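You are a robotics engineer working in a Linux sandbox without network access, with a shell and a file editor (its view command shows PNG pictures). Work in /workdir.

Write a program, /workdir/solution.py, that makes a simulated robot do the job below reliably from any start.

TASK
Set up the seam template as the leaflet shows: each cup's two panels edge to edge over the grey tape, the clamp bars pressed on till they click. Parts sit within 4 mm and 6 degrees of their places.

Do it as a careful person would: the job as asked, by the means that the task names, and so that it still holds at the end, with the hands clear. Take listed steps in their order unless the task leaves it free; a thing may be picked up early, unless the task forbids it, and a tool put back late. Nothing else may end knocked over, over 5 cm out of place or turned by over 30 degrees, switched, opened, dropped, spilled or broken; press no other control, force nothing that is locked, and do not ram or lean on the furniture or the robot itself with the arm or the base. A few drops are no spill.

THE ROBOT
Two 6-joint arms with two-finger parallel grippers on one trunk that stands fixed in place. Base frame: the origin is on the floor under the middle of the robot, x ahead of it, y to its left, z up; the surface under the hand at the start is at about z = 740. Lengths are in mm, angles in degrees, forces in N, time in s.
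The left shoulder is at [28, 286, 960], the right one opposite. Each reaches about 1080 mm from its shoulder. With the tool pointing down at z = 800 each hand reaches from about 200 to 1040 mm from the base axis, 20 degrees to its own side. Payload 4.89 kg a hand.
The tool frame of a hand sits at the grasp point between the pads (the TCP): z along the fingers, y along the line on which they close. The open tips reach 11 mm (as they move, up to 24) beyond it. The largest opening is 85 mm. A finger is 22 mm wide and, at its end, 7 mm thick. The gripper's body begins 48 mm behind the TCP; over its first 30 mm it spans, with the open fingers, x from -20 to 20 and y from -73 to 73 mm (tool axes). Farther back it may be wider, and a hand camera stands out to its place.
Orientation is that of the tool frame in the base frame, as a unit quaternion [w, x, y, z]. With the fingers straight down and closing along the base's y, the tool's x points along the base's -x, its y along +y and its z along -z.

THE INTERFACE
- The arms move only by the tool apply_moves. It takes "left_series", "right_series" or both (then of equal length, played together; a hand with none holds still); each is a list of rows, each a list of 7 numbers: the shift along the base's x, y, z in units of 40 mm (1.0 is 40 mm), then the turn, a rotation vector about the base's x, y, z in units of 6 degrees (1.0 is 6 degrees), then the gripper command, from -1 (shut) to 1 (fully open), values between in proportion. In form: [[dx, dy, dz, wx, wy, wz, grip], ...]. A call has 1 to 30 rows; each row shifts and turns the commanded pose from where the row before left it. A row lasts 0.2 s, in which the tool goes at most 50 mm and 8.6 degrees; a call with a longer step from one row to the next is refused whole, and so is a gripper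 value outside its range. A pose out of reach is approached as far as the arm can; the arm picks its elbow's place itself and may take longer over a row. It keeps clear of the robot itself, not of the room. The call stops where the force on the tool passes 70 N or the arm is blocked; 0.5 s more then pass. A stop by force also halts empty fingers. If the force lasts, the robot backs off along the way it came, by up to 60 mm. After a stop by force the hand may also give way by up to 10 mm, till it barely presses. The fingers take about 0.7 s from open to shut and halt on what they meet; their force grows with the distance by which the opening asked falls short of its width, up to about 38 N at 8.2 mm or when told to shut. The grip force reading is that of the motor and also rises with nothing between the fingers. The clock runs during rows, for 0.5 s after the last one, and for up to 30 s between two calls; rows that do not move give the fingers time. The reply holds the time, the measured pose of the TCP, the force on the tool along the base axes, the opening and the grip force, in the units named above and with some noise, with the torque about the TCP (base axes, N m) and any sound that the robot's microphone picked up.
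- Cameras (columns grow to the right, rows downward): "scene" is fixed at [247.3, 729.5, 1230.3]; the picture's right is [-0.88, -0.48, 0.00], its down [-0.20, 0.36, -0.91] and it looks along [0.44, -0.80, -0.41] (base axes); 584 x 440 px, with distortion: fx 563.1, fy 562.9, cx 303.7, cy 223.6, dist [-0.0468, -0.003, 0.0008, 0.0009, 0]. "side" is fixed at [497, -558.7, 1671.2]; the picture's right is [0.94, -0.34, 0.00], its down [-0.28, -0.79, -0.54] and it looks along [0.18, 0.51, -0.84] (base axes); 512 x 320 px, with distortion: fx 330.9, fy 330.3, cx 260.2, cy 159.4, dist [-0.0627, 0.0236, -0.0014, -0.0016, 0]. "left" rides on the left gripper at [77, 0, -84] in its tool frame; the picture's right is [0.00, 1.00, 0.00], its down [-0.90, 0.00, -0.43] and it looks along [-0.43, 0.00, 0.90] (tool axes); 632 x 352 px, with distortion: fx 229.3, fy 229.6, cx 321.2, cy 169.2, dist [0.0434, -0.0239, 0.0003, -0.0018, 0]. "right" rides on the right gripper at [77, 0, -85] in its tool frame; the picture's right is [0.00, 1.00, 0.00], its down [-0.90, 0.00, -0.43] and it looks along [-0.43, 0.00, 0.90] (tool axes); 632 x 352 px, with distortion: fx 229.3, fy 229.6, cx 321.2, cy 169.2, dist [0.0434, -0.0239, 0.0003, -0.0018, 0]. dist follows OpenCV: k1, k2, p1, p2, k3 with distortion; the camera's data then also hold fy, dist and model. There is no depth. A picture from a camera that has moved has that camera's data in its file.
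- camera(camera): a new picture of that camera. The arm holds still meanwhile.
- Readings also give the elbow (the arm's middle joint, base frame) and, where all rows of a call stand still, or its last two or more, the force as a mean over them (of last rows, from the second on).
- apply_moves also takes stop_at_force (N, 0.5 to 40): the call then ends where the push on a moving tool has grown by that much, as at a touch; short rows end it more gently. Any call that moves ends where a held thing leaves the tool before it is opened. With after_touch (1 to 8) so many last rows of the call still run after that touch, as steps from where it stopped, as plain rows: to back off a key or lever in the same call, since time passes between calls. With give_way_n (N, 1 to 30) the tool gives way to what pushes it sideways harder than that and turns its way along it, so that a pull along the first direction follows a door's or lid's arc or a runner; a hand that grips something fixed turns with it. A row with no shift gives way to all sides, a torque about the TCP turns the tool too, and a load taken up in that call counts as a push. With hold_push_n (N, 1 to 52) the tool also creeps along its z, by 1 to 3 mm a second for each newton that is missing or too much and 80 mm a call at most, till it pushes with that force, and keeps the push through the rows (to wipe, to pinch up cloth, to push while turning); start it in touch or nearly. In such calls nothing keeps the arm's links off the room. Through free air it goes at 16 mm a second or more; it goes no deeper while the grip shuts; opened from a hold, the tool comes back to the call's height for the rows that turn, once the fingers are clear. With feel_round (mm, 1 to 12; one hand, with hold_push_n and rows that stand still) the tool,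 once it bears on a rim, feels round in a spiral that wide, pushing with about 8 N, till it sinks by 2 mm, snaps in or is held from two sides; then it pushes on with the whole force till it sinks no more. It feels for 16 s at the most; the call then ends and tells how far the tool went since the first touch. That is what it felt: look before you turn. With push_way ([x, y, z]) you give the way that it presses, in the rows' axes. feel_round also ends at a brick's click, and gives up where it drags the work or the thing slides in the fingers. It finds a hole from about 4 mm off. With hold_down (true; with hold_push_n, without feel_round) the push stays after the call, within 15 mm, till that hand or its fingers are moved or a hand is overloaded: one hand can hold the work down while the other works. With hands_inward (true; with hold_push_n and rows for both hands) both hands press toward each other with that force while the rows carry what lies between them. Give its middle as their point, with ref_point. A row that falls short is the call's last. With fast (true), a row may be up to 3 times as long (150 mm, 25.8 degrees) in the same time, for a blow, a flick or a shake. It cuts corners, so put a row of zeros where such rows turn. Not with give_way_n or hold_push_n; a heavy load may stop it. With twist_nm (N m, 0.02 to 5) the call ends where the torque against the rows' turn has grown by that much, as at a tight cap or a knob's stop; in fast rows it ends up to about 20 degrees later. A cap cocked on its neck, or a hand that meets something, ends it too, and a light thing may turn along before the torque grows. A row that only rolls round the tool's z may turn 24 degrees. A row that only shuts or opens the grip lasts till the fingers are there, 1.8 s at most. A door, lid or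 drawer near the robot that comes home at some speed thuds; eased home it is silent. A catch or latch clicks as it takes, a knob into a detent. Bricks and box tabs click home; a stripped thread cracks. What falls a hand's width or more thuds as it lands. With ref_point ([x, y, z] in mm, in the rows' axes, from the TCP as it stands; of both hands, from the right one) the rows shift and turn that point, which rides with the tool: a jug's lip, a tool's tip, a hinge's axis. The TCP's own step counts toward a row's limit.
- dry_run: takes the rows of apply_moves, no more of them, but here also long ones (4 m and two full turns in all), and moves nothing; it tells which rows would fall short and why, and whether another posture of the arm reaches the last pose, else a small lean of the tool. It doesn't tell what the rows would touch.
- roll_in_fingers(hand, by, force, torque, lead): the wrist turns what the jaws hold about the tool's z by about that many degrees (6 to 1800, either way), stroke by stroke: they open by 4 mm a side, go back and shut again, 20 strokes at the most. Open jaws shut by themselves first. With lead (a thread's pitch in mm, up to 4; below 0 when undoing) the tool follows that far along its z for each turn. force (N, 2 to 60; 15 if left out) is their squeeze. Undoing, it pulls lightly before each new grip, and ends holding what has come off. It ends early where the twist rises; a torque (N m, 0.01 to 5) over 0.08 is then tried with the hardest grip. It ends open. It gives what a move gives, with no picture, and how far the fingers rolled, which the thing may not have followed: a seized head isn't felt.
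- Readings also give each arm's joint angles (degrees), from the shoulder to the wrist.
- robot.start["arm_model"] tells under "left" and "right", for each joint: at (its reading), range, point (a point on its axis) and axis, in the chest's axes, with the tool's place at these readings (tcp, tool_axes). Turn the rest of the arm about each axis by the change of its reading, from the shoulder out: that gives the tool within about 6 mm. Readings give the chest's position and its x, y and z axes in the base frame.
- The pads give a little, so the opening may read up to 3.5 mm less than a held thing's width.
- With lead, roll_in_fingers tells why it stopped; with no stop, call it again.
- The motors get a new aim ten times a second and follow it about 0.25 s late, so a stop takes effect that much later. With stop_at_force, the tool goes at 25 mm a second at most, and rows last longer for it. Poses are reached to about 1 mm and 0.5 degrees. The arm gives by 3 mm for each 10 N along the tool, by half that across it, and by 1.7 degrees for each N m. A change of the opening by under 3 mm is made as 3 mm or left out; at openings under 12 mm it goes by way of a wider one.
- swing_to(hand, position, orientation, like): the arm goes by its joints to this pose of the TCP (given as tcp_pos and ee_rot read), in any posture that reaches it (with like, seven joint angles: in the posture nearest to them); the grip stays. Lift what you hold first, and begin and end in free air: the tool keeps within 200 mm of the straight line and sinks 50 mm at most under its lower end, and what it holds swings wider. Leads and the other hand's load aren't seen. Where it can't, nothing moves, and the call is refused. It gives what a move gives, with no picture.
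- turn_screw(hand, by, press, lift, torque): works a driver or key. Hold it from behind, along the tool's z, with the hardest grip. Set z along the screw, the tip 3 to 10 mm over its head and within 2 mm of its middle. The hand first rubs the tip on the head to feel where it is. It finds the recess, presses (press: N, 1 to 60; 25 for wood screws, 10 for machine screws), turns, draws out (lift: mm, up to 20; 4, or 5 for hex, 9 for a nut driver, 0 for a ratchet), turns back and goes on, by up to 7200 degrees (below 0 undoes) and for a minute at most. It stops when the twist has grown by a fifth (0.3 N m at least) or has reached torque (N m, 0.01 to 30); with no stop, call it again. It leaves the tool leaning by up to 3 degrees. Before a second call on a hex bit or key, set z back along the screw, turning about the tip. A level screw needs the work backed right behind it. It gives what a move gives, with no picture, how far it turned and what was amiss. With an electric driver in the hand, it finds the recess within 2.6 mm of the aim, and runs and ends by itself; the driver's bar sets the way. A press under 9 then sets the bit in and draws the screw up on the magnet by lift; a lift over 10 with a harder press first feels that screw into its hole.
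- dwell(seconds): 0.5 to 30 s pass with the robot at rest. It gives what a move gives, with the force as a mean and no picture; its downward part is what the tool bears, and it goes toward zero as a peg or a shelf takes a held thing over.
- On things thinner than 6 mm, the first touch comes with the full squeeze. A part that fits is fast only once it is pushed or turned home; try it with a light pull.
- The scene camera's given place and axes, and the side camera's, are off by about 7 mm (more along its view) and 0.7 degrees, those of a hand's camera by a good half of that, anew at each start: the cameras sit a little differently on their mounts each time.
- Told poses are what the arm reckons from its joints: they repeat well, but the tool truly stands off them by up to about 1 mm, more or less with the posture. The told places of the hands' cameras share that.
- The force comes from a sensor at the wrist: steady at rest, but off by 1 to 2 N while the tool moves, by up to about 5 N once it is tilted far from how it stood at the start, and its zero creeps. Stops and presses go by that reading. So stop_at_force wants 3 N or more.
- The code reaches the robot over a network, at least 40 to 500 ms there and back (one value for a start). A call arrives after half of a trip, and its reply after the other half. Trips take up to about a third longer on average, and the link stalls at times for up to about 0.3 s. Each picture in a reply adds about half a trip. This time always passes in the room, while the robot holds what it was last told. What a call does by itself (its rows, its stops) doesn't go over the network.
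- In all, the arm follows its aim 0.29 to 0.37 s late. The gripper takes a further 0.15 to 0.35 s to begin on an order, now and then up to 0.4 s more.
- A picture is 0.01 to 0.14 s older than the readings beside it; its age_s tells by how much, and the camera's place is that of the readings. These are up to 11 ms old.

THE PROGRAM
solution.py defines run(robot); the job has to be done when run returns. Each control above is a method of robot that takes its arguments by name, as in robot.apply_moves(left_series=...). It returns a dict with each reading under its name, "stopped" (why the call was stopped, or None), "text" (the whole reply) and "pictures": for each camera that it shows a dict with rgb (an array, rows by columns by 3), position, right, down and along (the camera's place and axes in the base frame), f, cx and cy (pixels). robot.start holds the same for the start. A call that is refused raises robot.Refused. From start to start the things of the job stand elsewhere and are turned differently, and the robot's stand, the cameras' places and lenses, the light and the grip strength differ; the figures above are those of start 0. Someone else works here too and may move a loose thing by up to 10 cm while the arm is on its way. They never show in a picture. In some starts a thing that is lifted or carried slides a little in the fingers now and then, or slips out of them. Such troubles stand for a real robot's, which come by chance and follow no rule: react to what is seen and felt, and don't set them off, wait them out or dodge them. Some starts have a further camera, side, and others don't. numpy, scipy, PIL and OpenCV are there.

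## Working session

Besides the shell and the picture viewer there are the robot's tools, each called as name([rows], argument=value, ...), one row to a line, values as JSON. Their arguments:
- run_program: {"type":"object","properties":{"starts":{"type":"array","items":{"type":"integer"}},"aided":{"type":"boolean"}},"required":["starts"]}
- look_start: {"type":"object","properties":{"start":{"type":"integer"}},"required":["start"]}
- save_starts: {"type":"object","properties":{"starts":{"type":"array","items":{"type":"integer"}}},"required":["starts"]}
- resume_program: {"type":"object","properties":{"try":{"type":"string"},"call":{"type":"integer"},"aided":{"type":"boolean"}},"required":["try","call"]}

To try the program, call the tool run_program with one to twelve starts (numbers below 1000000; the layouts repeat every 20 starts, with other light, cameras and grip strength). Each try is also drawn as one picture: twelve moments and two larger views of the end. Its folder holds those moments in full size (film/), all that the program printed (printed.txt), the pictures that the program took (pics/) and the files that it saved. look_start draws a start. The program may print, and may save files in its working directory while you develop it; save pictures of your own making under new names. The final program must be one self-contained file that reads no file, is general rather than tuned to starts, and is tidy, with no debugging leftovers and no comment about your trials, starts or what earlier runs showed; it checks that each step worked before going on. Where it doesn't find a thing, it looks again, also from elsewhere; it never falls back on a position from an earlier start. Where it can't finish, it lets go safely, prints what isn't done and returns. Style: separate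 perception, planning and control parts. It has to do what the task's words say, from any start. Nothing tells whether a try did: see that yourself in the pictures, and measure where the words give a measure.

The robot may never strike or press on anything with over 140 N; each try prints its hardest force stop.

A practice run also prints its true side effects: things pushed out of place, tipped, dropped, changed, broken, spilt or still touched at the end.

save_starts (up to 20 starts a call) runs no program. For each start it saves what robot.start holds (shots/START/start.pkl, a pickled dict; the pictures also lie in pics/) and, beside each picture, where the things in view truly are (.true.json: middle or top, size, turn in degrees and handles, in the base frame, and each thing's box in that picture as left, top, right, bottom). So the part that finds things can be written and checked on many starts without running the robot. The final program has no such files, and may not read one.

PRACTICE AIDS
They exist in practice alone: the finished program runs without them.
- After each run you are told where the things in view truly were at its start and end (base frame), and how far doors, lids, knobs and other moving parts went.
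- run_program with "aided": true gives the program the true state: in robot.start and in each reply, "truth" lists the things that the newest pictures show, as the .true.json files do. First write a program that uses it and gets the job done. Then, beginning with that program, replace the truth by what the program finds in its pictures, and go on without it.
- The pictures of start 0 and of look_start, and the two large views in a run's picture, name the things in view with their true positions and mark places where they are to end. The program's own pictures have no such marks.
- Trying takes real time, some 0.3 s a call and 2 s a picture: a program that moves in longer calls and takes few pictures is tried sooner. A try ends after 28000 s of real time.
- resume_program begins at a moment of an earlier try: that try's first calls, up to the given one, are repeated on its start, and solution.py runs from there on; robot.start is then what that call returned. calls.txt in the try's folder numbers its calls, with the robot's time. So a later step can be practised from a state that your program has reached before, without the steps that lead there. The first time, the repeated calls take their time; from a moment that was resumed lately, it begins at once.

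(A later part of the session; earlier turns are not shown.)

run_program(starts=[1,6], aided=true)

```text
start 1: the program ran to its end; ended at 883 s after 363 calls; force stops 0; side effects: none; picture: runs/010_start1/film.png
truly, at the start (base frame, mm): wide cup panel middle [795.0, 275.0, 758.0], turned -90.0 degrees; slim cup panel middle [795.0, -365.0, 758.0], turned -90.0 degrees; wide cup panel middle [795.0, 375.0, 758.0], turned -90.0 degrees; slim cup panel middle [640.0, -315.0, 758.0], turned -90.0 degrees; wide cup panel middle [640.0, 325.0, 758.0], turned -90.0 degrees; slim cup panel middle [795.0, -265.0, 758.0], turned -90.0 degrees; clamp bar middle [662.0, 110.0, 757.0], turned 0.0 degrees; clamp bar middle [662.0, -100.0, 757.0], turned 0.0 degrees; clamp bar middle [620.0, 110.0, 757.0], turned 0.0 degrees; clamp bar middle [620.0, -100.0, 757.0], turned 0.0 degrees; clamp bar middle [569.0, 62.0, 757.0], turned -166.0 degrees; clamp bar middle [548.0, -127.0, 755.0], turned 171.0 degrees; seam template board middle [720.0, 5.0, 748.0], turned -90.0 degrees; seam template middle [785.0, 5.0, 759.0], turned -90.0 degrees
truly, at the end (base frame, mm): wide cup panel middle [784.0, 165.0, 758.0], turned -88.0 degrees; slim cup panel middle [788.0, 116.0, 758.0], turned -90.0 degrees; wide cup panel middle [787.0, 32.0, 758.0], turned -90.0 degrees; slim cup panel middle [786.0, -16.0, 758.0], turned -90.0 degrees; wide cup panel middle [786.0, -99.0, 758.0], turned -90.0 degrees; slim cup panel middle [786.0, -147.0, 758.0], turned -90.0 degrees; clamp bar middle [785.0, -147.0, 771.0], turned 90.0 degrees; clamp bar middle [785.0, -103.0, 771.0], turned 90.0 degrees; clamp bar middle [785.0, 113.0, 771.0], turned 90.0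 degrees; clamp bar middle [785.0, -17.0, 771.0], turned -90.0 degrees; clamp bar middle [785.0, 157.0, 771.0], turned -90.0 degrees; clamp bar middle [785.0, 27.0, 771.0], turned 90.0 degrees
.5]
chest position: [-0.1, -0.2, 959.9]
chest axes: [[1.0, 0.0, 0.0001], [0.0, 1.0, 0.0], [-0.0001, 0.0, 1.0]]
stopped in row 2 (left hand): it sank and bears again, or is held from two sides; the commanded pose is now the measured one
left_tcp_pos: [520.1, 419.8, 959.5]
left_ee_rot: [0.0, 0.001, 1.0, -0.001]
left_ft_force: [-0.6, 0.4, 0.3]
left_mean force: [-0.67, 0.19, 0.31]
left_torque: [-0.06, -0.07, 0.0]
left_finger_gap: 85.2
left_gripper_force: 0.2
left_joint angles: [-17.0, -0.9, 0.0, 118.8, 117.9, 89.9, -17.1]
left_elbow: [56.0, 411.0, 1384.9]
right_tcp_pos: [786.3, 25.7, 799.5]
right_ee_rot: [-0.011, 0.0, 1.0, 0.021]
right_ft_force: [1.3, 0.5, 1.0]
right_mean force: [0.83, -1.06, 7.45]
right_torque: [0.01, 0.04, 0.0]
right_finger_gap: 12.0
right_gripper_force: 21.9
right_joint angles: [21.7, 60.5, 0.0, 48.5, 108.7, 87.3, 21.7]
right_elbow: [401.0, -276.9, 1168.9]
right joints allow a turn about the tool's z of: [150.0, -190.0]
the right tool went since the first touch: [-0.7, -2.3, -0.3]
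chest position: [0.0, -0.1, 959.9]
chest axes: [[1.0, -0.0001, 0.0], [0.0001, 1.0, -0.0001], [0.0, 0.0001, 1.0]]
stopped in row 2 (right hand): it sank and bears again, or is held from two sides; the commanded pose is now the measured one
left_tcp_pos: [519.9, 419.9, 959.6]
left_ee_rot: [0.0, 0.001, 1.0, -0.001]
left_ft_force: [-0.7, 0.0, 0.0]
left_mean force: [-0.77, -0.04, 0.04]
left_torque: [-0.01, -0.08, -0.01]
left_finger_gap: 85.2
left_gripper_force: 0.1
left_joint angles: [-17.0, -0.9, 0.0, 118.8, 117.9, 89.9, -17.1]
left_elbow: [56.0, 411.0, 1384.9]
right_tcp_pos: [786.6, 26.5, 799.3]
right_ee_rot: [-0.016, 0.002, 1.0, 0.008]
right_ft_force: [0.4, -0.4, 1.8]
right_mean force: [1.62, 0.71, 6.08]
right_torque: [0.06, 0.06, -0.01]
right_finger_gap: 12.0
right_gripper_force: 21.7
right_joint angles: [22.1, 61.6, 0.0, 46.1, 106.2, 88.5, 22.3]
right_elbow: [404.0, -272.9, 1161.8]
right joints allow a turn about the tool's z of: [150.0, -190.0]
the right tool went since the first touch: [-0.4, 0.5, -5.2]
chest position: [-0.1, -0.1, 959.9]
chest axes: [[1.0, 0.0, 0.0001], [0.0, 1.0, -0.0001], [-0.0001, 0.0001, 1.0]]
stopped in row 2 (right hand): it sank and bears again, or is held from two sides; the commanded pose is now the measured one
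The template is set up.
FINAL [('black', [-1.8, 2.1, 1.9], [1.7, 1.3, 0.2]), ('beige', [1.6, -0.2, 0.0], [0.7, 0.4, -0.3]), ('pink', [-0.0, -1.8, 0.2], [-0.2, -0.6, -0.8])]
calls 363 pictures 61 robot s 882.2 real s 564 cpu 31

start 6: the program ran to its end; ended at 842 s after 429 calls; force stops 0; side effects: none; picture: runs/010_start6/film.png
truly, at the start (base frame, mm): wide cup panel middle [795.0, 325.0, 758.0], turned -90.0 degrees; slim cup panel middle [795.0, -315.0, 758.0], turned -90.0 degrees; wide cup panel middle [795.0, 425.0, 758.0], turned -90.0 degrees; slim cup panel middle [640.0, -265.0, 758.0], turned -90.0 degrees; wide cup panel middle [640.0, 375.0, 758.0], turned -90.0 degrees; slim cup panel middle [795.0, -215.0, 758.0], turned -90.0 degrees; clamp bar middle [662.0, 160.0, 757.0], turned 0.0 degrees; clamp bar middle [662.0, -50.0, 757.0], turned 0.0 degrees; clamp bar middle [623.0, 213.0, 757.0], turned -174.0 degrees; clamp bar middle [620.0, -50.0, 757.0], turned 0.0 degrees; clamp bar middle [578.0, 160.0, 757.0], turned 0.0 degrees; clamp bar middle [578.0, -50.0, 757.0], turned 0.0 degrees; seam template board middle [720.0, 55.0, 748.0], turned -90.0 degrees; seam template middle [785.0, 55.0, 759.0], turned -90.0 degrees
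truly, at the end (base frame, mm): wide cup panel middle [784.0, 211.0, 758.0], turned -90.0 degrees; slim cup panel middle [786.0, 163.0, 758.0], turned -90.0 degrees; wide cup panel middle [787.0, 80.0, 758.0], turned -90.0 degrees; slim cup panel middle [786.0, 33.0, 758.0], turned -90.0 degrees; wide cup panel middle [787.0, -48.0, 758.0], turned -90.0 degrees; slim cup panel middle [786.0, -96.0, 758.0], turned -90.0 degrees; clamp bar middle [785.0, 77.0, 771.0], turned 90.0 degrees; clamp bar middle [662.0, -50.0, 757.0], turned 0.0 degrees; clamp bar middle [785.0, 163.0, 771.0], turned -90.0 degrees; clamp bar middle [640.0, -27.0, 757.0], turned 0.0 degrees; clamp bar middle [785.0, 207.0, 771.0], turned 90.0 degrees; clamp bar middle [785.0, 33.0, 771.0], turned 90.0 degrees
right_ee_rot: [-0.003, -0.001, 1.0, 0.003]
right_ft_force: [0.3, 1.7, 1.7]
right_mean force: [-0.05, 2.98, 5.17]
right_torque: [-0.19, 0.01, 0.0]
right_finger_gap: 12.0
right_gripper_force: 28.0
right_joint angles: [22.8, 61.7, 0.0, 46.7, 108.1, 89.6, 22.7]
right_elbow: [401.9, -268.9, 1162.0]
right joints allow a turn about the tool's z of: [150.0, -190.0]
the right tool went since the first touch: [0.3, 0.3, -4.9]
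chest position: [-0.1, -0.1, 959.9]
chest axes: [[1.0, 0.0, 0.0001], [0.0, 1.0, 0.0], [-0.0001, 0.0, 1.0]]
stopped in row 2 (right hand): it sank and bears again, or is held from two sides; the commanded pose is now the measured one
Trying again: there is no way to take the clamp bar to its place.
Trying again: there is no way to take the clamp bar to its place.
Trying again: there is no way to take the clamp bar to its place.
Trying again: there is no way to take the clamp bar to its place.
Trying again: there is no way to take the clamp bar to its place.
Trying again: there is no way to take the clamp bar to its place.
Trying again: there is no way to take the clamp bar to its place.
Trying again: there is no way to take the clamp bar to its place.
Trying again: there is no way to take the clamp bar to its place.
Trying again: there is no way to take the clamp bar to its place.
Trying again: there is no way to take the clamp bar to its place.
Trying again: there is no way to take the clamp bar to its place.
Trying again: there is no way to take the clamp bar to its place.
Trying again: there is no way to take the clamp bar to its place.
Trying again: there is no way to take the clamp bar to its place.
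Trying again: there is no way to take the clamp bar to its place.
Trying again: there is no way to take the clamp bar to its place.
Trying again: there is no way to take the clamp bar to its place.
Trying again: there is no way to take the clamp bar to its place.
Trying again: there is no way to take the clamp bar to its place.
Trying again: there is no way to take the clamp bar to its place.
Trying again: there is no way to take the clamp bar to its place.
Trying again: there is no way to take the clamp bar to its place.
Trying again: there is no way to take the clamp bar to its place.
Not done: a bar on the pink cup, a bar on the pink cup.
FINAL [('black', [-1.1, -1.6, 0.7], [0.2, -1.6, -0.8]), ('beige', [1.1, -2.0, -0.3], [0.6, -1.1, -0.8]), ('pink', [1.0, -1.2, 0.1], [0.5, -0.1, -0.3])]
calls 429 pictures 109 robot s 842.3 real s 571 cpu 58
```

```bash
cd /workdir && ls && ls runs && cat build.sh && cat src/a_models.py src/b_perception.py
```

```text
build.sh
core.py
lib0.py
meas1.py
mont.py
off.py
perc.py
pics
runs
shots
solution.py
src
src_v1
start0
t1.py
t10.py
t11.py
t12.py
t2.py
t3.py
t4.py
t5.py
t6.py
t7.py
t8.py
t9.py
tmp
vis0.py
002_start1
003_start0
004_start0
005_start0
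006_start0
007_start0
008_start0
009_start0
010_start1
010_start6
#!/bin/bash
cd /workdir
cat src/a_models.py src/b_perception.py src/c_planning.py src/d_control.py src/e_job.py > core.py
if [ "$1" = final ]; then cp core.py solution.py; else cat core.py src/z_debug.py > solution.py; fi
python -c "import solution" && wc -l core.py
"""Set up the seam template: lay each cup's two panels edge to edge, then clamp them.

The parts are, in this order: geometry, the shapes of the things, perception (hand cameras),
planning, control and the job itself. Lengths are in mm, angles in degrees, forces in N.
A pose is a 4 x 4 matrix in the base frame.
"""
from collections import Counter, namedtuple
from functools import lru_cache, partial
from itertools import islice, product

import cv2
import numpy as np
from numpy.linalg import inv, norm
from scipy.ndimage import gaussian_filter1d
from scipy.spatial.transform import Rotation

# ======================================================================================
# Geometry
# ======================================================================================


def frame(x=0.0, y=0.0, z=0.0, yaw=0.0, pitch=0.0, roll=0.0):
    pose = np.eye(4)
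    pose[:3, :3] = Rotation.from_euler("ZYX", [yaw, pitch, roll], degrees=True).as_matrix()
    pose[:3, 3] = x, y, z
    return pose


def small_move(step):
    """The pose for a shift (first three numbers) and a rotation vector (last three)."""
    pose = np.eye(4)
    pose[:3, :3] = cv2.Rodrigues(np.radians(step[3:6]))[0]
    pose[:3, 3] = step[:3]
    return pose


def carry(pose, points):
    return np.asarray(points, float) @ pose[:3, :3].T + pose[:3, 3]


def raised(pose, height):
    return frame(z=height) @ pose


def levelled(pose, height):
    return frame(pose[0, 3], pose[1, 3], height, yaw_of(pose))


def yaw_of(pose):
    return np.degrees(np.arctan2(pose[1, 0], pose[0, 0]))


def tilt_of(pose):
    return np.degrees(np.arccos(np.clip(pose[2, 2], -1, 1)))


def turn_between(first, second):
    return Rotation.from_matrix(second[:3, :3] @ first[:3, :3].T).as_rotvec(degrees=True)


def is_near(first, second, distance, angle):
    return (norm(first[:3, 3] - second[:3, 3]) <= distance
            and norm(turn_between(first, second)) <= angle)


def rectangle(x0, x1, y0, y1):
    return np.array([(x0, y0), (x1, y0), (x1, y1), (x0, y1)], float)


def along_line(start, end, spacing, margin=0.0):
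    """Evenly spaced points on a line, keeping a margin from its ends."""
    start, end = np.asarray(start, float), np.asarray(end, float)
    length = norm(end - start)
    count = max(0, round((length - 2 * margin) / spacing))
    distance = margin + (np.arange(count) + 0.5) / count * (length - 2 * margin)
    return start + np.outer(distance / length, end - start)


class Prism:
    """A convex outline (anticlockwise) extruded along z, with sample points on its edges."""

    def __init__(self, outline, bottom, top):
        self.outline = np.asarray(outline, float)
        self.bottom, self.top = bottom, top
        count = len(self.outline)
        low = np.c_[self.outline, np.full(count, bottom)]
        high = np.c_[self.outline, np.full(count, top)]
        self.corners = np.vstack([low, high])
        sides = np.cross(np.roll(low, -1, 0) - low, (0, 0, 1))
        self.normals = np.vstack([sides / norm(sides, axis=1)[:, None], (0, 0, -1), (0, 0, 1)])
        self.offsets = np.r_[(self.normals[:count] * low).sum(1), -bottom, top]
        points, tangents, faces = [], [], []
        for i in range(count):
            j = (i + 1) % count
            for start, end, pair in ((low[i], low[j], (i, count)),
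                                     (high[i], high[j], (i, count + 1)),
                                     (low[j], high[j], (i, j))):
                length = norm(end - start)
                line = along_line(start, end, 1.5 if 12 < length < 20 else 2.5, min(1, length / 4))
                points.append(line)
                tangents += [(end - start) / norm(end - start)] * len(line)
                faces += [pair] * len(line)
        self.points = np.vstack(points)
        self.tangents, self.faces = np.array(tangents), np.array(faces)

    def distance(self, points):
        """How far the points lie outside (below 0: inside)."""
        return (points @ self.normals.T - self.offsets).max(-1)

    def plan_distance(self, points):
        """The same, as seen from above."""
        return (points @ self.normals[:-2].T - self.offsets[:-2]).max(-1)

    def entry(self, eye, points, margin=0.0):
        """Where the rays from the eye enter: 0 at the eye, 1 at the points, inf for a miss."""
        slope = (points - eye) @ self.normals.T
        slope[np.abs(slope) < 1e-9] = 1e-9
        cut = (self.offsets + margin - self.normals @ eye) / slope
        first = np.where(slope < 0, cut, -np.inf).max(-1)
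        last = np.where(slope > 0, cut, np.inf).min(-1)
        return np.where((first < last) & (last > 0), first, np.inf)

    def rim(self, eye):
        """The edge points that bound the prism as seen from the eye: places, tangents, outward."""
        facing = self.normals @ eye > self.offsets
        on_rim = facing[self.faces[:, 0]] != facing[self.faces[:, 1]]
        outward = self.normals[self.faces[on_rim]].sum(1)
        return self.points[on_rim], self.tangents[on_rim], outward


def corners_of(solids):
    """The corners of solids, each given as a prism and its pose."""
    return np.vstack([carry(pose, prism.corners) for prism, pose in solids])


def clearance(first, second):
    """The distance between two groups of solids (below 0: they overlap)."""
    least = np.inf
    for prism, pose in first:
        for other, other_pose in second:
            between = inv(other_pose) @ pose
            least = min(least, other.distance(carry(between, prism.points)).min(),
                        prism.distance(carry(inv(between), other.points)).min())
    return least


# ======================================================================================
# The shapes of the things
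# ======================================================================================

TABLE_HEIGHT = 740.0

# The template's frame lies in the middle of its top face: x along the seams, away from the
# printed names, y toward the black cup. The cups are listed in the leaflet's order.
PLATE = Prism(rectangle(-90, 90, -195, 195), -8.0, 0.0)
BOARD = Prism(rectangle(-225, 95, -430, 430), -16.0, -8.0)
CUPS = {"black": 130.0, "beige": 0.0, "pink": -130.0}
TAPE_HALF_WIDTH = 6.0
PRINT_HALF_WIDTH = 0.8
PRINTED_CUP = Prism([(59.9, 0.0), (57.8, 12.3), (34.6, 31.4), (2.5, 48.6), (-27.0, 57.1),
                     (-47.5, 31.1), (-59.9, 0.0), (-53.5, -12.4), (-32.8, -29.1), (-4.4, -40.4),
                     (20.5, -42.6), (45.4, -31.0), (56.5, -15.5)], -0.1, 0.0)
PIN_ALONG, PIN_ACROSS, PIN_SHOULDER, PIN_HEIGHT = 72.0, 22.0, 5.0, 14.0
PIN = Prism([(6.5 * np.cos(a), 6.5 * np.sin(a)) for a in np.arange(8) * np.pi / 4], 0, PIN_HEIGHT)
SEATS = [(colour, frame(0, cup + y, PIN_SHOULDER))
         for colour, cup in CUPS.items() for y in (PIN_ACROSS, -PIN_ACROSS)]
PIN_PLACES = [frame(x, seat[1, 3]) for _, seat in SEATS for x in (-PIN_ALONG, PIN_ALONG)]

# A panel's frame lies on its underside, in the middle of its straight edge; a bar's in the
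# middle of its underside, x along it. The fingers close along y, over `width`, with their tips
# at height `tip` and about one of the `grips` (x, y).
Shape = namedtuple("Shape", "name prisms width tip grips")
WIDE = Shape("wide panel",
             [Prism([(58, 0), (56, 12), (33, 30), (2, 47), (-26, 55), (-46, 30), (-58, 0)], 0, 5)],
             54.6, 0.0, [(-22, 27.3), (-30, 27.3)])
SLIM = Shape("slim panel",
             [Prism([(-58, 0), (-52, -12), (-31, -28), (-4, -39), (20, -41), (44, -30), (55, -15),
                     (58, 0)], 0, 5)],
             41.0, 0.0, [(12, -20.5), (24, -20.5), (0, -20.2)])
BAR = Shape("clamp bar",
            [Prism(rectangle(-83, 83, -8, 8), 0, 5),
             Prism(rectangle(-44.5, 44.5, -5.4, 5.4), 5, 18.4)],
            12.0, 9.5, [(0, 0), (-12, 0), (12, 0)])

# What the task allows, what counts as edge to edge, and the share of these that is aimed at.
ALLOWED_SHIFT, ALLOWED_TURN, ALLOWED_SEAM = 4.0, 6.0, 2.2
AIM = 0.7

FINGERS_DOWN = np.diag([-1.0, 1.0, -1.0, 1.0])
FINGER_WIDTH, FINGER_THICKNESS, PAD_LENGTH, FULL_OPENING = 22.0, 7.0, 38.0, 85.0


def tip_reach(gap):
    """How far the fingertips stand beyond the TCP at this opening."""
    return np.interp(gap, [0, 12, 25, 41, 55, 70, 85], [24.0, 24.3, 23.9, 22.3, 19.9, 16.2, 10.7])


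@lru_cache(maxsize=None)
def finger_solids(gap):
    """The pads and their links at this opening, as (prism, pose in the tool frame)."""
    pad, tip = gap / 2, float(tip_reach(gap))
    root = tip - PAD_LENGTH
    sections = [
        ([(pad, root), (pad + 12, root), (pad + FINGER_THICKNESS, tip), (pad, tip)], 11.0),
        ([(pad + 1, root - 12), (pad + 26, root - 22), (pad + 26, root - 4), (pad + 12, root + 14),
          (pad + 1, root)], 14.0),
        ([(7, -60), (58, -60), (pad + 24, root - 14), (pad + 4, root - 8)], 17.0)]
    across = np.array([[0, 0, 1, 0], [1, 0, 0, 0], [0, 1, 0, 0], [0, 0, 0, 1]], float)
    prisms = [Prism(cv2.convexHull(np.float32(outline))[:, 0], -half, half)
              for outline, half in sections]
    return [(prism, frame(yaw=turn) @ across) for prism in prisms for turn in (0, 180)]


def fingers_at(tool, gap):
    return [(prism, tool @ place) for prism, place in finger_solids(round(gap))]


class Part:
    """A loose part and what is known of it. Its pose is None while it is not found; `checked`
    tells that the pose comes from a close look meant for it."""

    def __init__(self, shape, colour):
        self.shape, self.colour, self.pose = shape, colour, None
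        self.held = self.clamped = self.checked = False

    def __str__(self):
        return self.shape.name if self.shape is BAR else f"{self.colour} {self.shape.name}"

    def solids(self, pose=None):
        return [(prism, self.pose if pose is None else pose) for prism in self.shape.prisms]

    def corners(self, pose=None):
        return corners_of(self.solids(pose))

    def middle(self, pose=None):
        return self.corners(pose).mean(0)


# ======================================================================================
# Perception
# ======================================================================================

# Edges: points of a model, the pixels found for them, the outward normals there, how many points
# were tried, and by how many pixels each true edge may lie farther in than it was found.
Edges = namedtuple("Edges", "view points pixels normals tried give", defaults=[0.0])
Fit = namedtuple("Fit", "pose support count edges")

GOOD_FIT, SURE_FIT = 0.75, 0.9
FEWEST_MARKS = 60

# How far a fit may take a pose: along x, y and z, then about them.
ON_A_LEVEL = (1.5, 1.5, 0.02, 0.01, 0.01, 1.5)
ANYHOW = (20, 20, 6, 4, 4, 10)
AS_GRIPPED = (1, 1, 0.2, 0.8, 0.8, 0.8)
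SLID_IN_GRIP = (8, 1, 1.5, 1.5, 3, 1.5)


class Camera:
    """A hand's camera: its told place on the tool, the error of that, and its white."""

    def __init__(self, picture, tool):
        self.mount = inv(tool) @ told_pose(picture)
        self.correction = np.eye(4)
        self.white = np.full(3, np.percentile(picture["rgb"], 95))

    def centre_on(self, shape, hold):
        """A held part lies midway between the pads; what it seems to be off is the camera's."""
        aside = carry(hold, (*shape.grips[0], shape.tip + 3))[1]
        self.correction = frame(x=-0.6 * np.clip(aside, -1.5, 1.5)) @ self.correction


def told_pose(picture):
    pose = np.eye(4)
    axes = np.column_stack([picture[name] for name in ("right", "down", "along")])
    pose[:3, :3] = Rotation.from_matrix(axes).as_matrix()
    pose[:3, 3] = picture["position"]
    return pose


class View:
    """One picture of a hand's camera, scaled so that the template's plate is white."""

    MAX_RADIUS = 1.35

    def __init__(self, picture, camera, gap):
        self.picture, self.camera = picture, camera
        self.told = told_pose(picture)
        self.pose = self.told @ camera.correction
        self.eye = self.pose[:3, 3]
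        self.tool = self.told @ inv(camera.mount)
        self.rgb = (picture["rgb"] / camera.white).astype(np.float32)
        self.gap, self.fingers = gap, fingers_at(self.tool, gap)

    def project(self, points, pose=None):
        """Pixels of the points; those outside the lens's good circle fall far off the picture."""
        local = carry(inv(self.pose if pose is None else pose), points)
        depth = np.maximum(local[..., 2], 1e-3)
        x, y = local[..., 0] / depth, local[..., 1] / depth
        k1, k2, p1, p2, k3 = self.picture.get("dist", np.zeros(5))
        r2 = np.minimum(x * x + y * y, 1.2 * self.MAX_RADIUS ** 2)
        gain = 1 + r2 * (k1 + r2 * (k2 + r2 * k3))
        u = x * gain + 2 * p1 * x * y + p2 * (r2 + 2 * x * x)
        v = y * gain + 2 * p2 * x * y + p1 * (r2 + 2 * y * y)
        f = self.picture["f"]
        return np.stack([f * u + self.picture["cx"],
                         self.picture.get("fy", f) * v + self.picture["cy"]], -1)

    def ground(self, pixels, height):
        """The places on a level plane that these pixels show."""
        f, cx, cy = (self.picture[name] for name in ("f", "cx", "cy"))
        lens = np.array([[f, 0, cx], [0, self.picture.get("fy", f), cy], [0, 0, 1]], float)
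        dist = np.array(self.picture.get("dist", np.zeros(5)), float)
        flat = cv2.undistortPoints(pixels[:, None], lens, dist)[:, 0]
        rays = np.c_[flat, np.ones(len(flat))] @ self.pose[:3, :3].T
        return self.eye + rays * (height - self.eye[2]) / rays[:, 2:]

    def entry(self, solids, points, margin):
        """Where the lines of sight to the points first meet one of the solids (1: at the point)."""
        first = np.full(points.shape[:-1], np.inf)
        for prism, pose in solids:
            back = inv(pose)
            entry = prism.entry(carry(back, self.eye), carry(back, points), margin)
            first = np.minimum(first, entry)
        return first

    def shows(self, points):
        """Which points lie in the picture and clear of the fingers."""
        local = carry(inv(self.pose), points)
        pixels = self.project(points)
        height, width = self.rgb.shape[:2]
        shown = norm(local[..., :2], axis=-1) < self.MAX_RADIUS * local[..., 2]
        shown &= ((pixels > 4) & (pixels < (width - 5, height - 5))).all(-1)
        shown[shown] = np.isinf(self.entry(self.fingers, points[shown], 0.7))
        return shown

    def sample(self, image, pixels):
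< truncated lines 381-553 >
...at, yaw = best_match(contrast, draw, yaws)
    fits = [fit_template([view], frame(*places[at], yaw + turn), solids, ANYHOW, (8, 5, 3, 1.5))
            for turn in (0, 180)]
    return max(fits, key=lambda fit: fit.support)


def refind_template(view, guess, solids, slack):
    """Fit the template at the guess, else near it, else wherever the view shows it."""
    for x, y in sorted(product((0, -9, 9), repeat=2), key=norm):
        fit = fit_template([view], guess @ frame(x, y), solids, slack, (8, 5, 3, 1.5))
        if fit.count < FEWEST_MARKS:
            return None
        if fit.support >= GOOD_FIT:
            return fit
    fit = search_template(view, guess[2, 3], solids)
    fit = fit_template([view], levelled(fit.pose, guess[2, 3]), solids, slack)
    return fit if fit.support >= GOOD_FIT and fit.count >= 2 * FEWEST_MARKS else None


def plate_colour(fits):
    """The colour, as the camera gives it, of the bare plate in these fits of the template."""
    x, y = np.meshgrid(np.arange(-60, 61, 10), np.arange(-185, 186, 10))
    colours = []
    for fit in fits:
        view = fit.edges[0].view
        places = carry(fit.pose, np.c_[x.ravel(), y.ravel(), np.zeros(x.size)])
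        colours.append(view.sample(view.picture["rgb"], view.project(places[view.shows(places)])))
    colours = np.vstack(colours).astype(float)
    brightness = colours.mean(1)
    plain = brightness >= np.percentile(brightness, 25)
    tinted = plain & (colours.max(1) <= max(250, np.percentile(colours[plain].max(1), 10)))
    return np.median((colours / brightness[:, None])[tinted], 0) * np.median(brightness[plain])


def is_bare(fit, spot):
    """Whether the view of this fit shows nothing but the template round a spot on it."""
    view = fit.edges[0].view
    places = carry(fit.pose @ spot, list(product(range(-16, 17, 2), range(-12, 13, 2), [0])))
    colours = view.sample(view.picture["rgb"], view.project(places)) / view.camera.white
    return all(colour_mask(colours, colour).mean() < 0.15 for colour in EDGE_RULES)


def fit_mount(fits, height):
    """From fits of the template in several views: the camera's correction, the template's pose
    and the median misfit. The template's height is known; that settles the camera's."""
    guess = levelled(fits[0].pose, height)
    found = [fit.edges[0] for fit in fits]

    def residuals(x):
        pose = guess @ small_move([x[6], x[7], 0, 0, 0, x[8]])
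        return np.concatenate([misfit(edges, pose, edges.view.told @ small_move(x))
                               for edges in found])

    x = np.zeros(9)
    for scale in (20, 5, 1.5):
        x = solve(residuals, x, (4, 4, 4, 0.4, 0.4, 0.4, 50, 50, 10), scale)
    pose = guess @ small_move([x[6], x[7], 0, 0, 0, x[8]])
    return small_move(x), pose, np.percentile(np.abs(residuals(x)), 85)


# ---- Panels and bars ------------------------------------------------------------------

# For each colour: a mix of red, green and blue that falls at a part's edge, the least that it
# is inside the edge, the most that it is outside, whether the sides look like the top, and by
# how many pixels blur makes the part look larger.
EdgeRule = namedtuple("EdgeRule", "mix inside outside with_sides swell")
EDGE_RULES = {"black": EdgeRule((-1 / 3, -1 / 3, -1 / 3), -0.28, 0.0, True, -0.25),
              "beige": EdgeRule((1, 0, -1), 0.14, 1.0, False, 0.15),
              "pink": EdgeRule((1, -1, 0), 0.13, 1.0, False, 0.15),
              "blue": EdgeRule((-0.5, -0.5, 1), 0.06, 0.07, True, 0.15)}


def colour_mask(rgb, colour):
    """Which of these white-balanced colours are the named one."""
    red, green, blue = np.moveaxis(np.maximum(rgb, 0) + 0.02, -1, 0)
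    if colour == "blue":
        return (blue > 1.45 * red) & (blue > 1.2 * green) & (blue > red + 0.1)
    if colour == "pink":
        return (red > 0.3) & (red > 1.22 * green) & (blue > 0.94 * green)
    if colour == "beige":
        return (red > 0.3) & (red > 1.06 * green) & (blue < 0.9 * green)
    return (green < 0.32) & (2 * green < red + blue + 0.012) & (np.abs(blue - red) < 0.07)


def face_shares(view, scene, part, pose):
    """The share of the part's top that the view shows, and the share of that with its colour."""
    prism = part.shape.prisms[-1]
    middle = prism.corners.mean(0)
    places = carry(pose, np.vstack([middle + k * (prism.points - middle) for k in (0.3, 0.65)]))
    seen = view.shows(places) & (view.entry(scene.solids(part), places, 0.0) > 1)
    if not seen.any():
        return 0.0, 0.0
    colours = view.sample(cv2.blur(view.rgb, (3, 3)), view.project(places[seen]))
    return seen.mean(), colour_mask(colours, part.colour).mean()


@lru_cache(maxsize=None)
def top_face(prism):
    return Prism(prism.outline, prism.top - 0.1, prism.top)


def silhouette(prisms, eye):
    """The edge points that plainly bound these prisms as seen from the eye: places, tangents
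    and outward directions."""
    rims = []
    for prism in prisms:
        rim = prism.rim(eye)
        outer = np.ones(len(rim[0]), bool)
        for other in prisms:
            if other is not prism:
                outer &= np.isinf(other.entry(eye, rim[0], 3.0))
        rims.append([column[outer] for column in rim])
    return [np.vstack(column) for column in zip(*rims)]


def give_at_print(view, scene, part, pixels):
    """A panel blends with the printed outline of its colour, so that an edge that shows there
    may truly lie as far in as the line's inner side. Give that distance in pixels, else 0."""
    if part.shape is BAR:
        return np.zeros(len(pixels))
    cup = scene.template @ frame(y=CUPS[part.colour])
    places = view.ground(pixels, cup[2, 3])
    scale = view.picture["f"] / norm(places - view.eye, axis=1)
    beyond = PRINTED_CUP.plan_distance(carry(inv(cup), places)) * scale
    half_band = PRINT_HALF_WIDTH * scale + 1.3
    return np.where(np.abs(beyond) < half_band, beyond + half_band, 0.0)


def fit_part(views, scene, part, guess, slack, reaches=(6, 3, 1.5), pivot=None):
    """Fit a part's outline, leaving out where other parts hide it or look like it."""
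    rule = EDGE_RULES[part.colour]
    prisms = part.shape.prisms if rule.with_sides else [top_face(part.shape.prisms[0])]
    solids, alike = scene.solids(part), scene.solids(part, part.colour)
    images = {view: view.rgb @ np.float32(rule.mix) for view in views}

    def find_edges(view, pose, reach):
        points, tangents, outward = silhouette(prisms, carry(inv(pose), view.eye))
        places = carry(pose, points)
        free = view.shows(places) & (view.entry(solids, places, 0.0) > 0.995)
        free &= np.isinf(view.entry(alike, places, 2.0))
        if not free.any():
            return Edges(view, points[free], np.zeros((0, 2)), np.zeros((0, 2)), 0)
        pixels, normals = picture_normals(view, pose, points[free], tangents[free], outward[free])
        values, offsets = profiles(view, images[view], pixels, normals, reach)
        level = slope(values, 0.7, 0)
        deep, inner, outer = (np.roll(level, round(by / PROFILE_STEP), 1) for by in (4, 2.5, -2.5))
        likely = (np.minimum(deep, inner) > rule.inside) & (outer < rule.outside)
        shift, found = nearest_peaks(-slope(values, 0.7), likely, offsets, reach, 0.015)
        pixels = pixels + normals * np.where(found, shift - rule.swell, 0.7)[:, None]
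        give = give_at_print(view, scene, part, pixels)
        return Edges(view, points[free][found], pixels[found], normals[found],
                     (found | (give == 0)).sum(), give[found])

    fit = fit_pose(find_edges, views, guess, slack, reaches, pivot)
    if fit.count < 25 or face_shares(views[0], scene, part, fit.pose)[1] < 0.6:
        return fit._replace(support=0.0)
    return fit


def search_part(view, scene, part):
    """Guesses of the part's pose from a view, the likeliest first, leaving out the known parts."""
    cell, height = 2.0, scene.template[2, 3] + (BOARD.top if part.shape is BAR else PLATE.top)
    places, rgb, shown = view.plan(height + 5, cell, min(1.6 * (view.eye[2] - height), 420))
    marked = colour_mask(rgb, part.colour) & shown
    shown[marked] = np.isinf(view.entry(scene.solids(part), places[marked], 3.0))
    evidence = np.float32(np.where(marked, 1, -1) * shown)
    prism = part.shape.prisms[0]
    size = 2 * int(np.abs(prism.outline).max() / cell + 8) + 1

    @lru_cache(maxsize=None)
    def draw(yaw):
        inside = draw_outline(np.zeros((size, size), np.float32), prism.outline, yaw, cell, 1.0)
        ring = cv2.dilate(inside, np.ones((11, 11))) - cv2.dilate(inside, np.ones((3, 3)))
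        return 0.5 * (inside / inside.sum() - ring / ring.sum())

    yaws = range(0, 180, 4) if part.shape is BAR else range(0, 360, 5)
    for _ in range(3):
        if (evidence > 0).sum() * cell ** 2 < 0.4 * cv2.contourArea(np.float32(prism.outline)):
            return
        score, at, yaw = best_match(evidence, draw, yaws)
        if score < 0.45:
            return
        guess = frame(*places[at][:2], height, yaw)
        yield guess
        evidence[prism.plan_distance(carry(inv(guess), places)) < 3] = 0


# ---- The scene ------------------------------------------------------------------------


class Scene:
    """What is known of the template and the loose parts, brought up to date by each view."""

    def __init__(self):
        self.template = None
        self.pairs = {colour: (Part(WIDE, colour), Part(SLIM, colour)) for colour in CUPS}
        self.bars = [Part(BAR, "blue") for _ in SEATS]
        self.parts = [panel for pair in self.pairs.values() for panel in pair] + self.bars

    def others(self, part=None):
        return [other for other in self.parts if other.pose is not None and other is not part]

    def solids(self, but=None, colour=None):
        """The solids of the known parts but one, of any colour or of the given one."""
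        return [solid for part in self.others(but) if colour in (None, part.colour)
                for solid in part.solids()]

    def on_template(self, part):
        """The part's pose in the template's frame."""
        return inv(self.template) @ part.pose

    def is_over(self, prism, place):
        return prism.plan_distance(carry(inv(self.template), place)) <= 0

    def update(self, view):
        self.track_template(view)
        doubtful = {part: part.pose for part in self.others() if not self.track(view, part)}
        for part in doubtful:
            part.pose, part.checked = None, False
        fruitless = set()
        for part in self.parts:
            kind = part.shape.name, part.colour
            if part.pose is None and kind not in fruitless and not self.search(view, part):
                fruitless.add(kind)
        for part, pose in doubtful.items():
            if part.pose is None and face_shares(view, self, part, pose)[1] > 0.7:
                part.pose = pose

    def track_template(self, view):
        """Refit the template; what lies on it goes along."""
        fit = refind_template(view, self.template, self.solids(), ON_A_LEVEL)
        if fit is None:
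            return
        pose = levelled(fit.pose, self.template[2, 3])
        for part in self.others():
            if not part.held and self.is_over(PLATE, part.middle()):
                part.pose = pose @ self.on_template(part)
        self.template = pose

    def track(self, view, part):
        """False if the view speaks against the part's place. Its colour tells that; a panel on
        the template that is seen from close by is also followed by its edges."""
        if part.held or part.clamped:
            return True
        seen, coloured = face_shares(view, self, part, part.pose)
        if seen < 0.65:
            return True
        sight = view.eye - part.middle()
        close = norm(sight) < 210 and sight[2] > norm(sight[:2])
        if part.shape is BAR or not (close and self.is_over(PLATE, part.middle())):
            return coloured > 0.45
        fit = fit_part([view], self, part, part.pose, ON_A_LEVEL)
        if fit.support < GOOD_FIT:
            fit = self.locate([view], part, part.pose)
        if fit.support >= GOOD_FIT and not is_near(fit.pose, part.pose, 3.0, 3.0):
            part.pose, part.checked = fit.pose, False
        return fit.support >= GOOD_FIT

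    def bears_out(self, view, part):
        """Whether the view shows the part where it is taken to be."""
        fit = fit_part([view], self, part, part.pose, ON_A_LEVEL)
        return fit.support >= 0.5 and is_near(fit.pose, part.pose, ALLOWED_SHIFT, ALLOWED_TURN)

    def search(self, view, part):
        for guess in search_part(view, self, part):
            fit = self.locate([view], part, guess)
            if fit.support >= GOOD_FIT and view.shows(part.corners(fit.pose)).mean() >= 0.7:
                part.pose, part.checked = fit.pose, False
                return True
        return False

    def levels_for(self, part, pose):
        """The heights at which the part may rest about there, the likeliest first. Beside the
        plate, the panels are kept on risers as high as the plate."""
        place = part.middle(pose)
        if not self.is_over(BOARD, place):
            levels = BOARD.bottom, BOARD.top
        elif self.is_over(PLATE, place):
            levels = PLATE.top, PIN_SHOULDER
        else:
            levels = (BOARD.top, PLATE.top) if part.shape is BAR else (PLATE.top, BOARD.top)
        return self.template[2, 3] + np.array(levels)

    def locate(self, views, part, guess):
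        """Fit a part: level on the likeliest surface, unless it fits much better otherwise."""
        best, reaches = None, (9, 6, 4, 2.5, 1.5)
        sight = part.middle(guess) - views[0].eye
        for level in self.levels_for(part, guess):
            start = frame(*sight * (level - guess[2, 3]) / sight[2]) @ guess
            fit = fit_part(views, self, part, levelled(start, level), ON_A_LEVEL, reaches)
            if best is None or fit.support > best.support + 0.06:
                best = fit
            if best.support >= SURE_FIT:
                return best
        free = fit_part(views, self, part, guess, ANYHOW, reaches)
        return free if free.support > best.support + 0.1 else best

    def locate_held(self, view, part):
        """Fit a part in the fingers, where it may have slid or swung; None if it isn't there."""
        pivot = view.tool @ frame(z=tip_reach(view.gap) - 3)
        best = fit_part([view], self, part, part.pose, AS_GRIPPED, (4, 2.5, 1.5), pivot)
        for slide, swing in sorted(product((0, -8, 8), (0, -9, 9, -18, 18)), key=norm):
            if best.support >= SURE_FIT:
                break
            guess = pivot @ frame(x=slide, pitch=swing) @ inv(pivot) @ part.pose
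            fit = fit_part([view], self, part, guess, SLID_IN_GRIP, (8, 5, 3, 1.5), pivot)
            if fit.support > best.support + 0.08:
                best = fit
        return best.pose if best.support >= GOOD_FIT else None
```

```bash
cd /workdir && cat src/a_models.py | wc -l && sed -n 108,300p src/b_perception.py
```

```text
238
        x, y = np.meshgrid(middle[0] + steps, middle[1] + steps)
        places = np.stack([x, y, np.full_like(x, height)], -1)
        smooth = cv2.GaussianBlur(self.rgb, (0, 0), 0.8)
        return places, self.sample(smooth, self.project(places)), self.shows(places)


def picture_normals(view, pose, points, tangents, outward):
    """Pixels of edge points, and the unit normals of the edges there, pointing outward."""
    pixels = view.project(carry(pose, points))
    run = view.project(carry(pose, points + 0.1 * tangents)) - pixels
    normals = run[:, ::-1] * (1, -1) / (norm(run, axis=1)[:, None] + 1e-9)
    side = ((view.project(carry(pose, points + 0.1 * outward)) - pixels) * normals).sum(1)
    return pixels, normals * np.where(side < 0, -1, 1)[:, None]


PROFILE_STEP = 0.25


def profiles(view, image, pixels, normals, reach):
    """The image's values across each edge, and their offsets in pixels."""
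    offsets = np.arange(-reach - 5, reach + 3.01, PROFILE_STEP)
    across = pixels[:, None] + normals[:, None] * offsets[:, None]
    run = (normals[:, ::-1] * (1, -1))[:, None]
    return np.mean([view.sample(image, across + k * run) for k in (-1, 0, 1)], 0), offsets


def nearest_peaks(response, allowed, offsets, reach, floor):
    """The offset of each row's best allowed peak, near ones preferred, and which rows have one."""
    before, here, after = response[:, :-2], response[:, 1:-1], response[:, 2:]
    offsets = offsets[1:-1]
    peak = (here >= before) & (here > after) & (here > floor) & (np.abs(offsets) <= reach)
    peak &= np.broadcast_to(allowed, response.shape)[:, 1:-1]
    best = np.where(peak, here * (1 - 0.6 * (offsets / reach) ** 2), -1).argmax(1)
    at = np.arange(len(best)), best
    curve = np.minimum(before[at] - 2 * here[at] + after[at], -1e-9)
    return offsets[best] + PROFILE_STEP * 0.5 * (before[at] - after[at]) / curve, peak[at]


def slope(values, sigma, order=1):
    return gaussian_filter1d(values, sigma / PROFILE_STEP, 1, order) / PROFILE_STEP ** order


def misfit(edges, pose, camera_pose=None):
    pixels = edges.view.project(carry(pose, edges.points), camera_pose)
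    outward = ((pixels - edges.pixels) * edges.normals).sum(1)
    return outward - np.clip(outward, -edges.give, 0)


def solve(residuals, start, slack, scale):
    """Robust least squares on pixel residuals; each unknown is held near 0 within its slack."""
    x = np.array(start, float)
    spring = (0.5 / np.asarray(slack, float)) ** 2
    for _ in range(5):
        r = residuals(x)
        jacobian = np.column_stack([(residuals(x + d) - r) / 0.01 for d in 0.01 * np.eye(len(x))])
        weighted = jacobian / (1 + (r / scale) ** 2)[:, None] ** 2
        x -= np.linalg.solve(weighted.T @ jacobian + np.diag(spring), weighted.T @ r + spring * x)
    return x


def fit_pose(find_edges, views, guess, slack, reaches, pivot=None):
    """Move a model from the guess until its edges lie on those in the views. The slack counts
    along the axes of the pivot, which is the guess itself unless given."""
    pivot = guess if pivot is None else pivot
    rest = inv(pivot) @ guess
    step, pose = np.zeros(6), guess
    for reach in reaches:
        found = [find_edges(view, pose, reach) for view in views]
        if sum(len(edges.points) for edges in found) < 12:
            return Fit(pose, 0.0, sum(edges.tried for edges in found), found)

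        def residuals(x):
            return np.concatenate([misfit(edges, pivot @ small_move(x) @ rest) for edges in found])

        step = solve(residuals, step, slack, 0.6 * reach)
        pose = pivot @ small_move(step) @ rest
    tried = sum(edges.tried for edges in found)
    return Fit(pose, (np.abs(residuals(step)) < 1.0).sum() / tried, tried, found)


def best_match(image, draw, yaws):
    """Correlate the image with draw(yaw) for each yaw; give the best score, cell and yaw."""
    results = []
    for yaw in yaws:
        score = cv2.filter2D(image, -1, draw(yaw), borderType=cv2.BORDER_CONSTANT)
        results.append((score.max(), np.unravel_index(score.argmax(), score.shape), yaw))
    return max(results, key=lambda result: result[0])


def draw_outline(canvas, outline, yaw, cell, value):
    """Fill an outline, turned by yaw about the canvas's middle."""
    turned = carry(frame(yaw=yaw), np.c_[outline, np.zeros(len(outline))])[:, :2]
    corners = np.int32(np.round((turned / cell + len(canvas) // 2) * 16))
    return cv2.fillConvexPoly(canvas, corners, value, shift=4)


# ---- The template ---------------------------------------------------------------------


@lru_cache(maxsize=None)
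def template_marks():
    """Points on the print and the border: places, tangents (bright side on the right), lines."""
    marks = []
    for cup in CUPS.values():
        outline = PRINTED_CUP.outline + (0, cup)
        marks += [(a, b, True) for a, b in zip(outline, np.roll(outline, -1, 0))]
        marks += [((88, cup + TAPE_HALF_WIDTH), (-88, cup + TAPE_HALF_WIDTH), False),
                  ((-88, cup - TAPE_HALF_WIDTH), (88, cup - TAPE_HALF_WIDTH), False)]
    marks += [((-90, -195), (-90, 195), False), ((-90, 195), (90, 195), False),
              ((90, -195), (-90, -195), False)]
    points, tangents, is_line = [], [], []
    for start, end, line in marks:
        row = along_line((*start, 0), (*end, 0), 3.0, 2.0)
        run = np.subtract((*end, 0), (*start, 0))
        if line or run[0] == 0:
            row = row[np.abs(row[:, 1:2] - list(CUPS.values())).min(1) > TAPE_HALF_WIDTH + 2]
        points.append(row)
        tangents += [run / norm(run)] * len(row)
        is_line += [line] * len(row)
    return np.vstack(points), np.array(tangents), np.array(is_line)


def fit_template(views, guess, solids, slack, reaches=(6, 3, 1.5)):
    """Fit the template to the views, leaving out what the solids cover."""
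    marks, tangents, is_line = template_marks()

    def find_edges(view, pose, reach):
        places = carry(pose, marks)
        free = view.shows(places)
        free[free] = np.isinf(view.entry(solids, places[free], 3.0))
        if not free.any():
            return Edges(view, marks[free], np.zeros((0, 2)), np.zeros((0, 2)), 0)
        bright_side = np.cross(tangents[free], (0, 0, 1))
        pixels, normals = picture_normals(view, pose, marks[free], tangents[free], bright_side)
        values, offsets = profiles(view, view.rgb[..., 1:].mean(2), pixels, normals, reach)
        response = np.where(is_line[free, None], slope(values, 1.0, 2), slope(values, 0.7))
        shift, found = nearest_peaks(response / values.max(1)[:, None], True, offsets, reach, 0.02)
        pixels = pixels + normals * shift[:, None]
        return Edges(view, marks[free][found], pixels[found], normals[found], free.sum())

    return fit_pose(find_edges, views, guess, slack, reaches)


def search_template(view, height, solids=(), yaws=range(0, 180, 3)):
    """Look all over a view for the template: a bright plate with three tapes. Give the best fit."""
    cell = 3.0
    places, rgb, shown = view.plan(height, cell, 480)
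    light = np.log(np.maximum(rgb[..., 1:].mean(2), 0.05))
    weight = np.float32(shown)

    def band(image, sigma):
        return (cv2.GaussianBlur(image * weight, (0, 0), sigma)
                / (cv2.GaussianBlur(weight, (0, 0), sigma) + 1e-3))

    contrast = np.clip(band(light, 0.6) - band(light, 5), -0.15, 0.15) * weight

    def draw(yaw):
        canvas = np.zeros((161, 161), np.float32)
        draw_outline(canvas, PLATE.outline, yaw, cell, 1.0)
        for cup in CUPS.values():
            draw_outline(canvas, rectangle(-90, 90, cup - 5, cup + 5), yaw, cell, -0.5)
        return canvas - cv2.GaussianBlur(canvas, (0, 0), 5)

    _, at, yaw = best_match(contrast, draw, yaws)
    fits = [fit_template([view], frame(*places[at], yaw + turn), solids, ANYHOW, (8, 5, 3, 1.5))
            for turn in (0, 180)]
    return max(fits, key=lambda fit: fit.support)


def refind_template(view, guess, solids, slack):
    """Fit the template at the guess, else near it, else wherever the view shows it."""
    for x, y in sorted(product((0, -9, 9), repeat=2), key=norm):
        fit = fit_template([view], guess @ frame(x, y), solids, slack, (8, 5, 3, 1.5))
        if fit.count < FEWEST_MARKS:
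            return None
        if fit.support >= GOOD_FIT:
            return fit
    fit = search_template(view, guess[2, 3], solids)
    fit = fit_template([view], levelled(fit.pose, guess[2, 3]), solids, slack)
    return fit if fit.support >= GOOD_FIT and fit.count >= 2 * FEWEST_MARKS else None


def plate_colour(fits):
    """The colour, as the camera gives it, of the bare plate in these fits of the template."""
    x, y = np.meshgrid(np.arange(-60, 61, 10), np.arange(-185, 186, 10))
    colours = []
    for fit in fits:
        view = fit.edges[0].view
        places = carry(fit.pose, np.c_[x.ravel(), y.ravel(), np.zeros(x.size)])
        colours.append(view.sample(view.picture["rgb"], view.project(places[view.shows(places)])))
    colours = np.vstack(colours).astype(float)
    brightness = colours.mean(1)
    plain = brightness >= np.percentile(brightness, 25)
```

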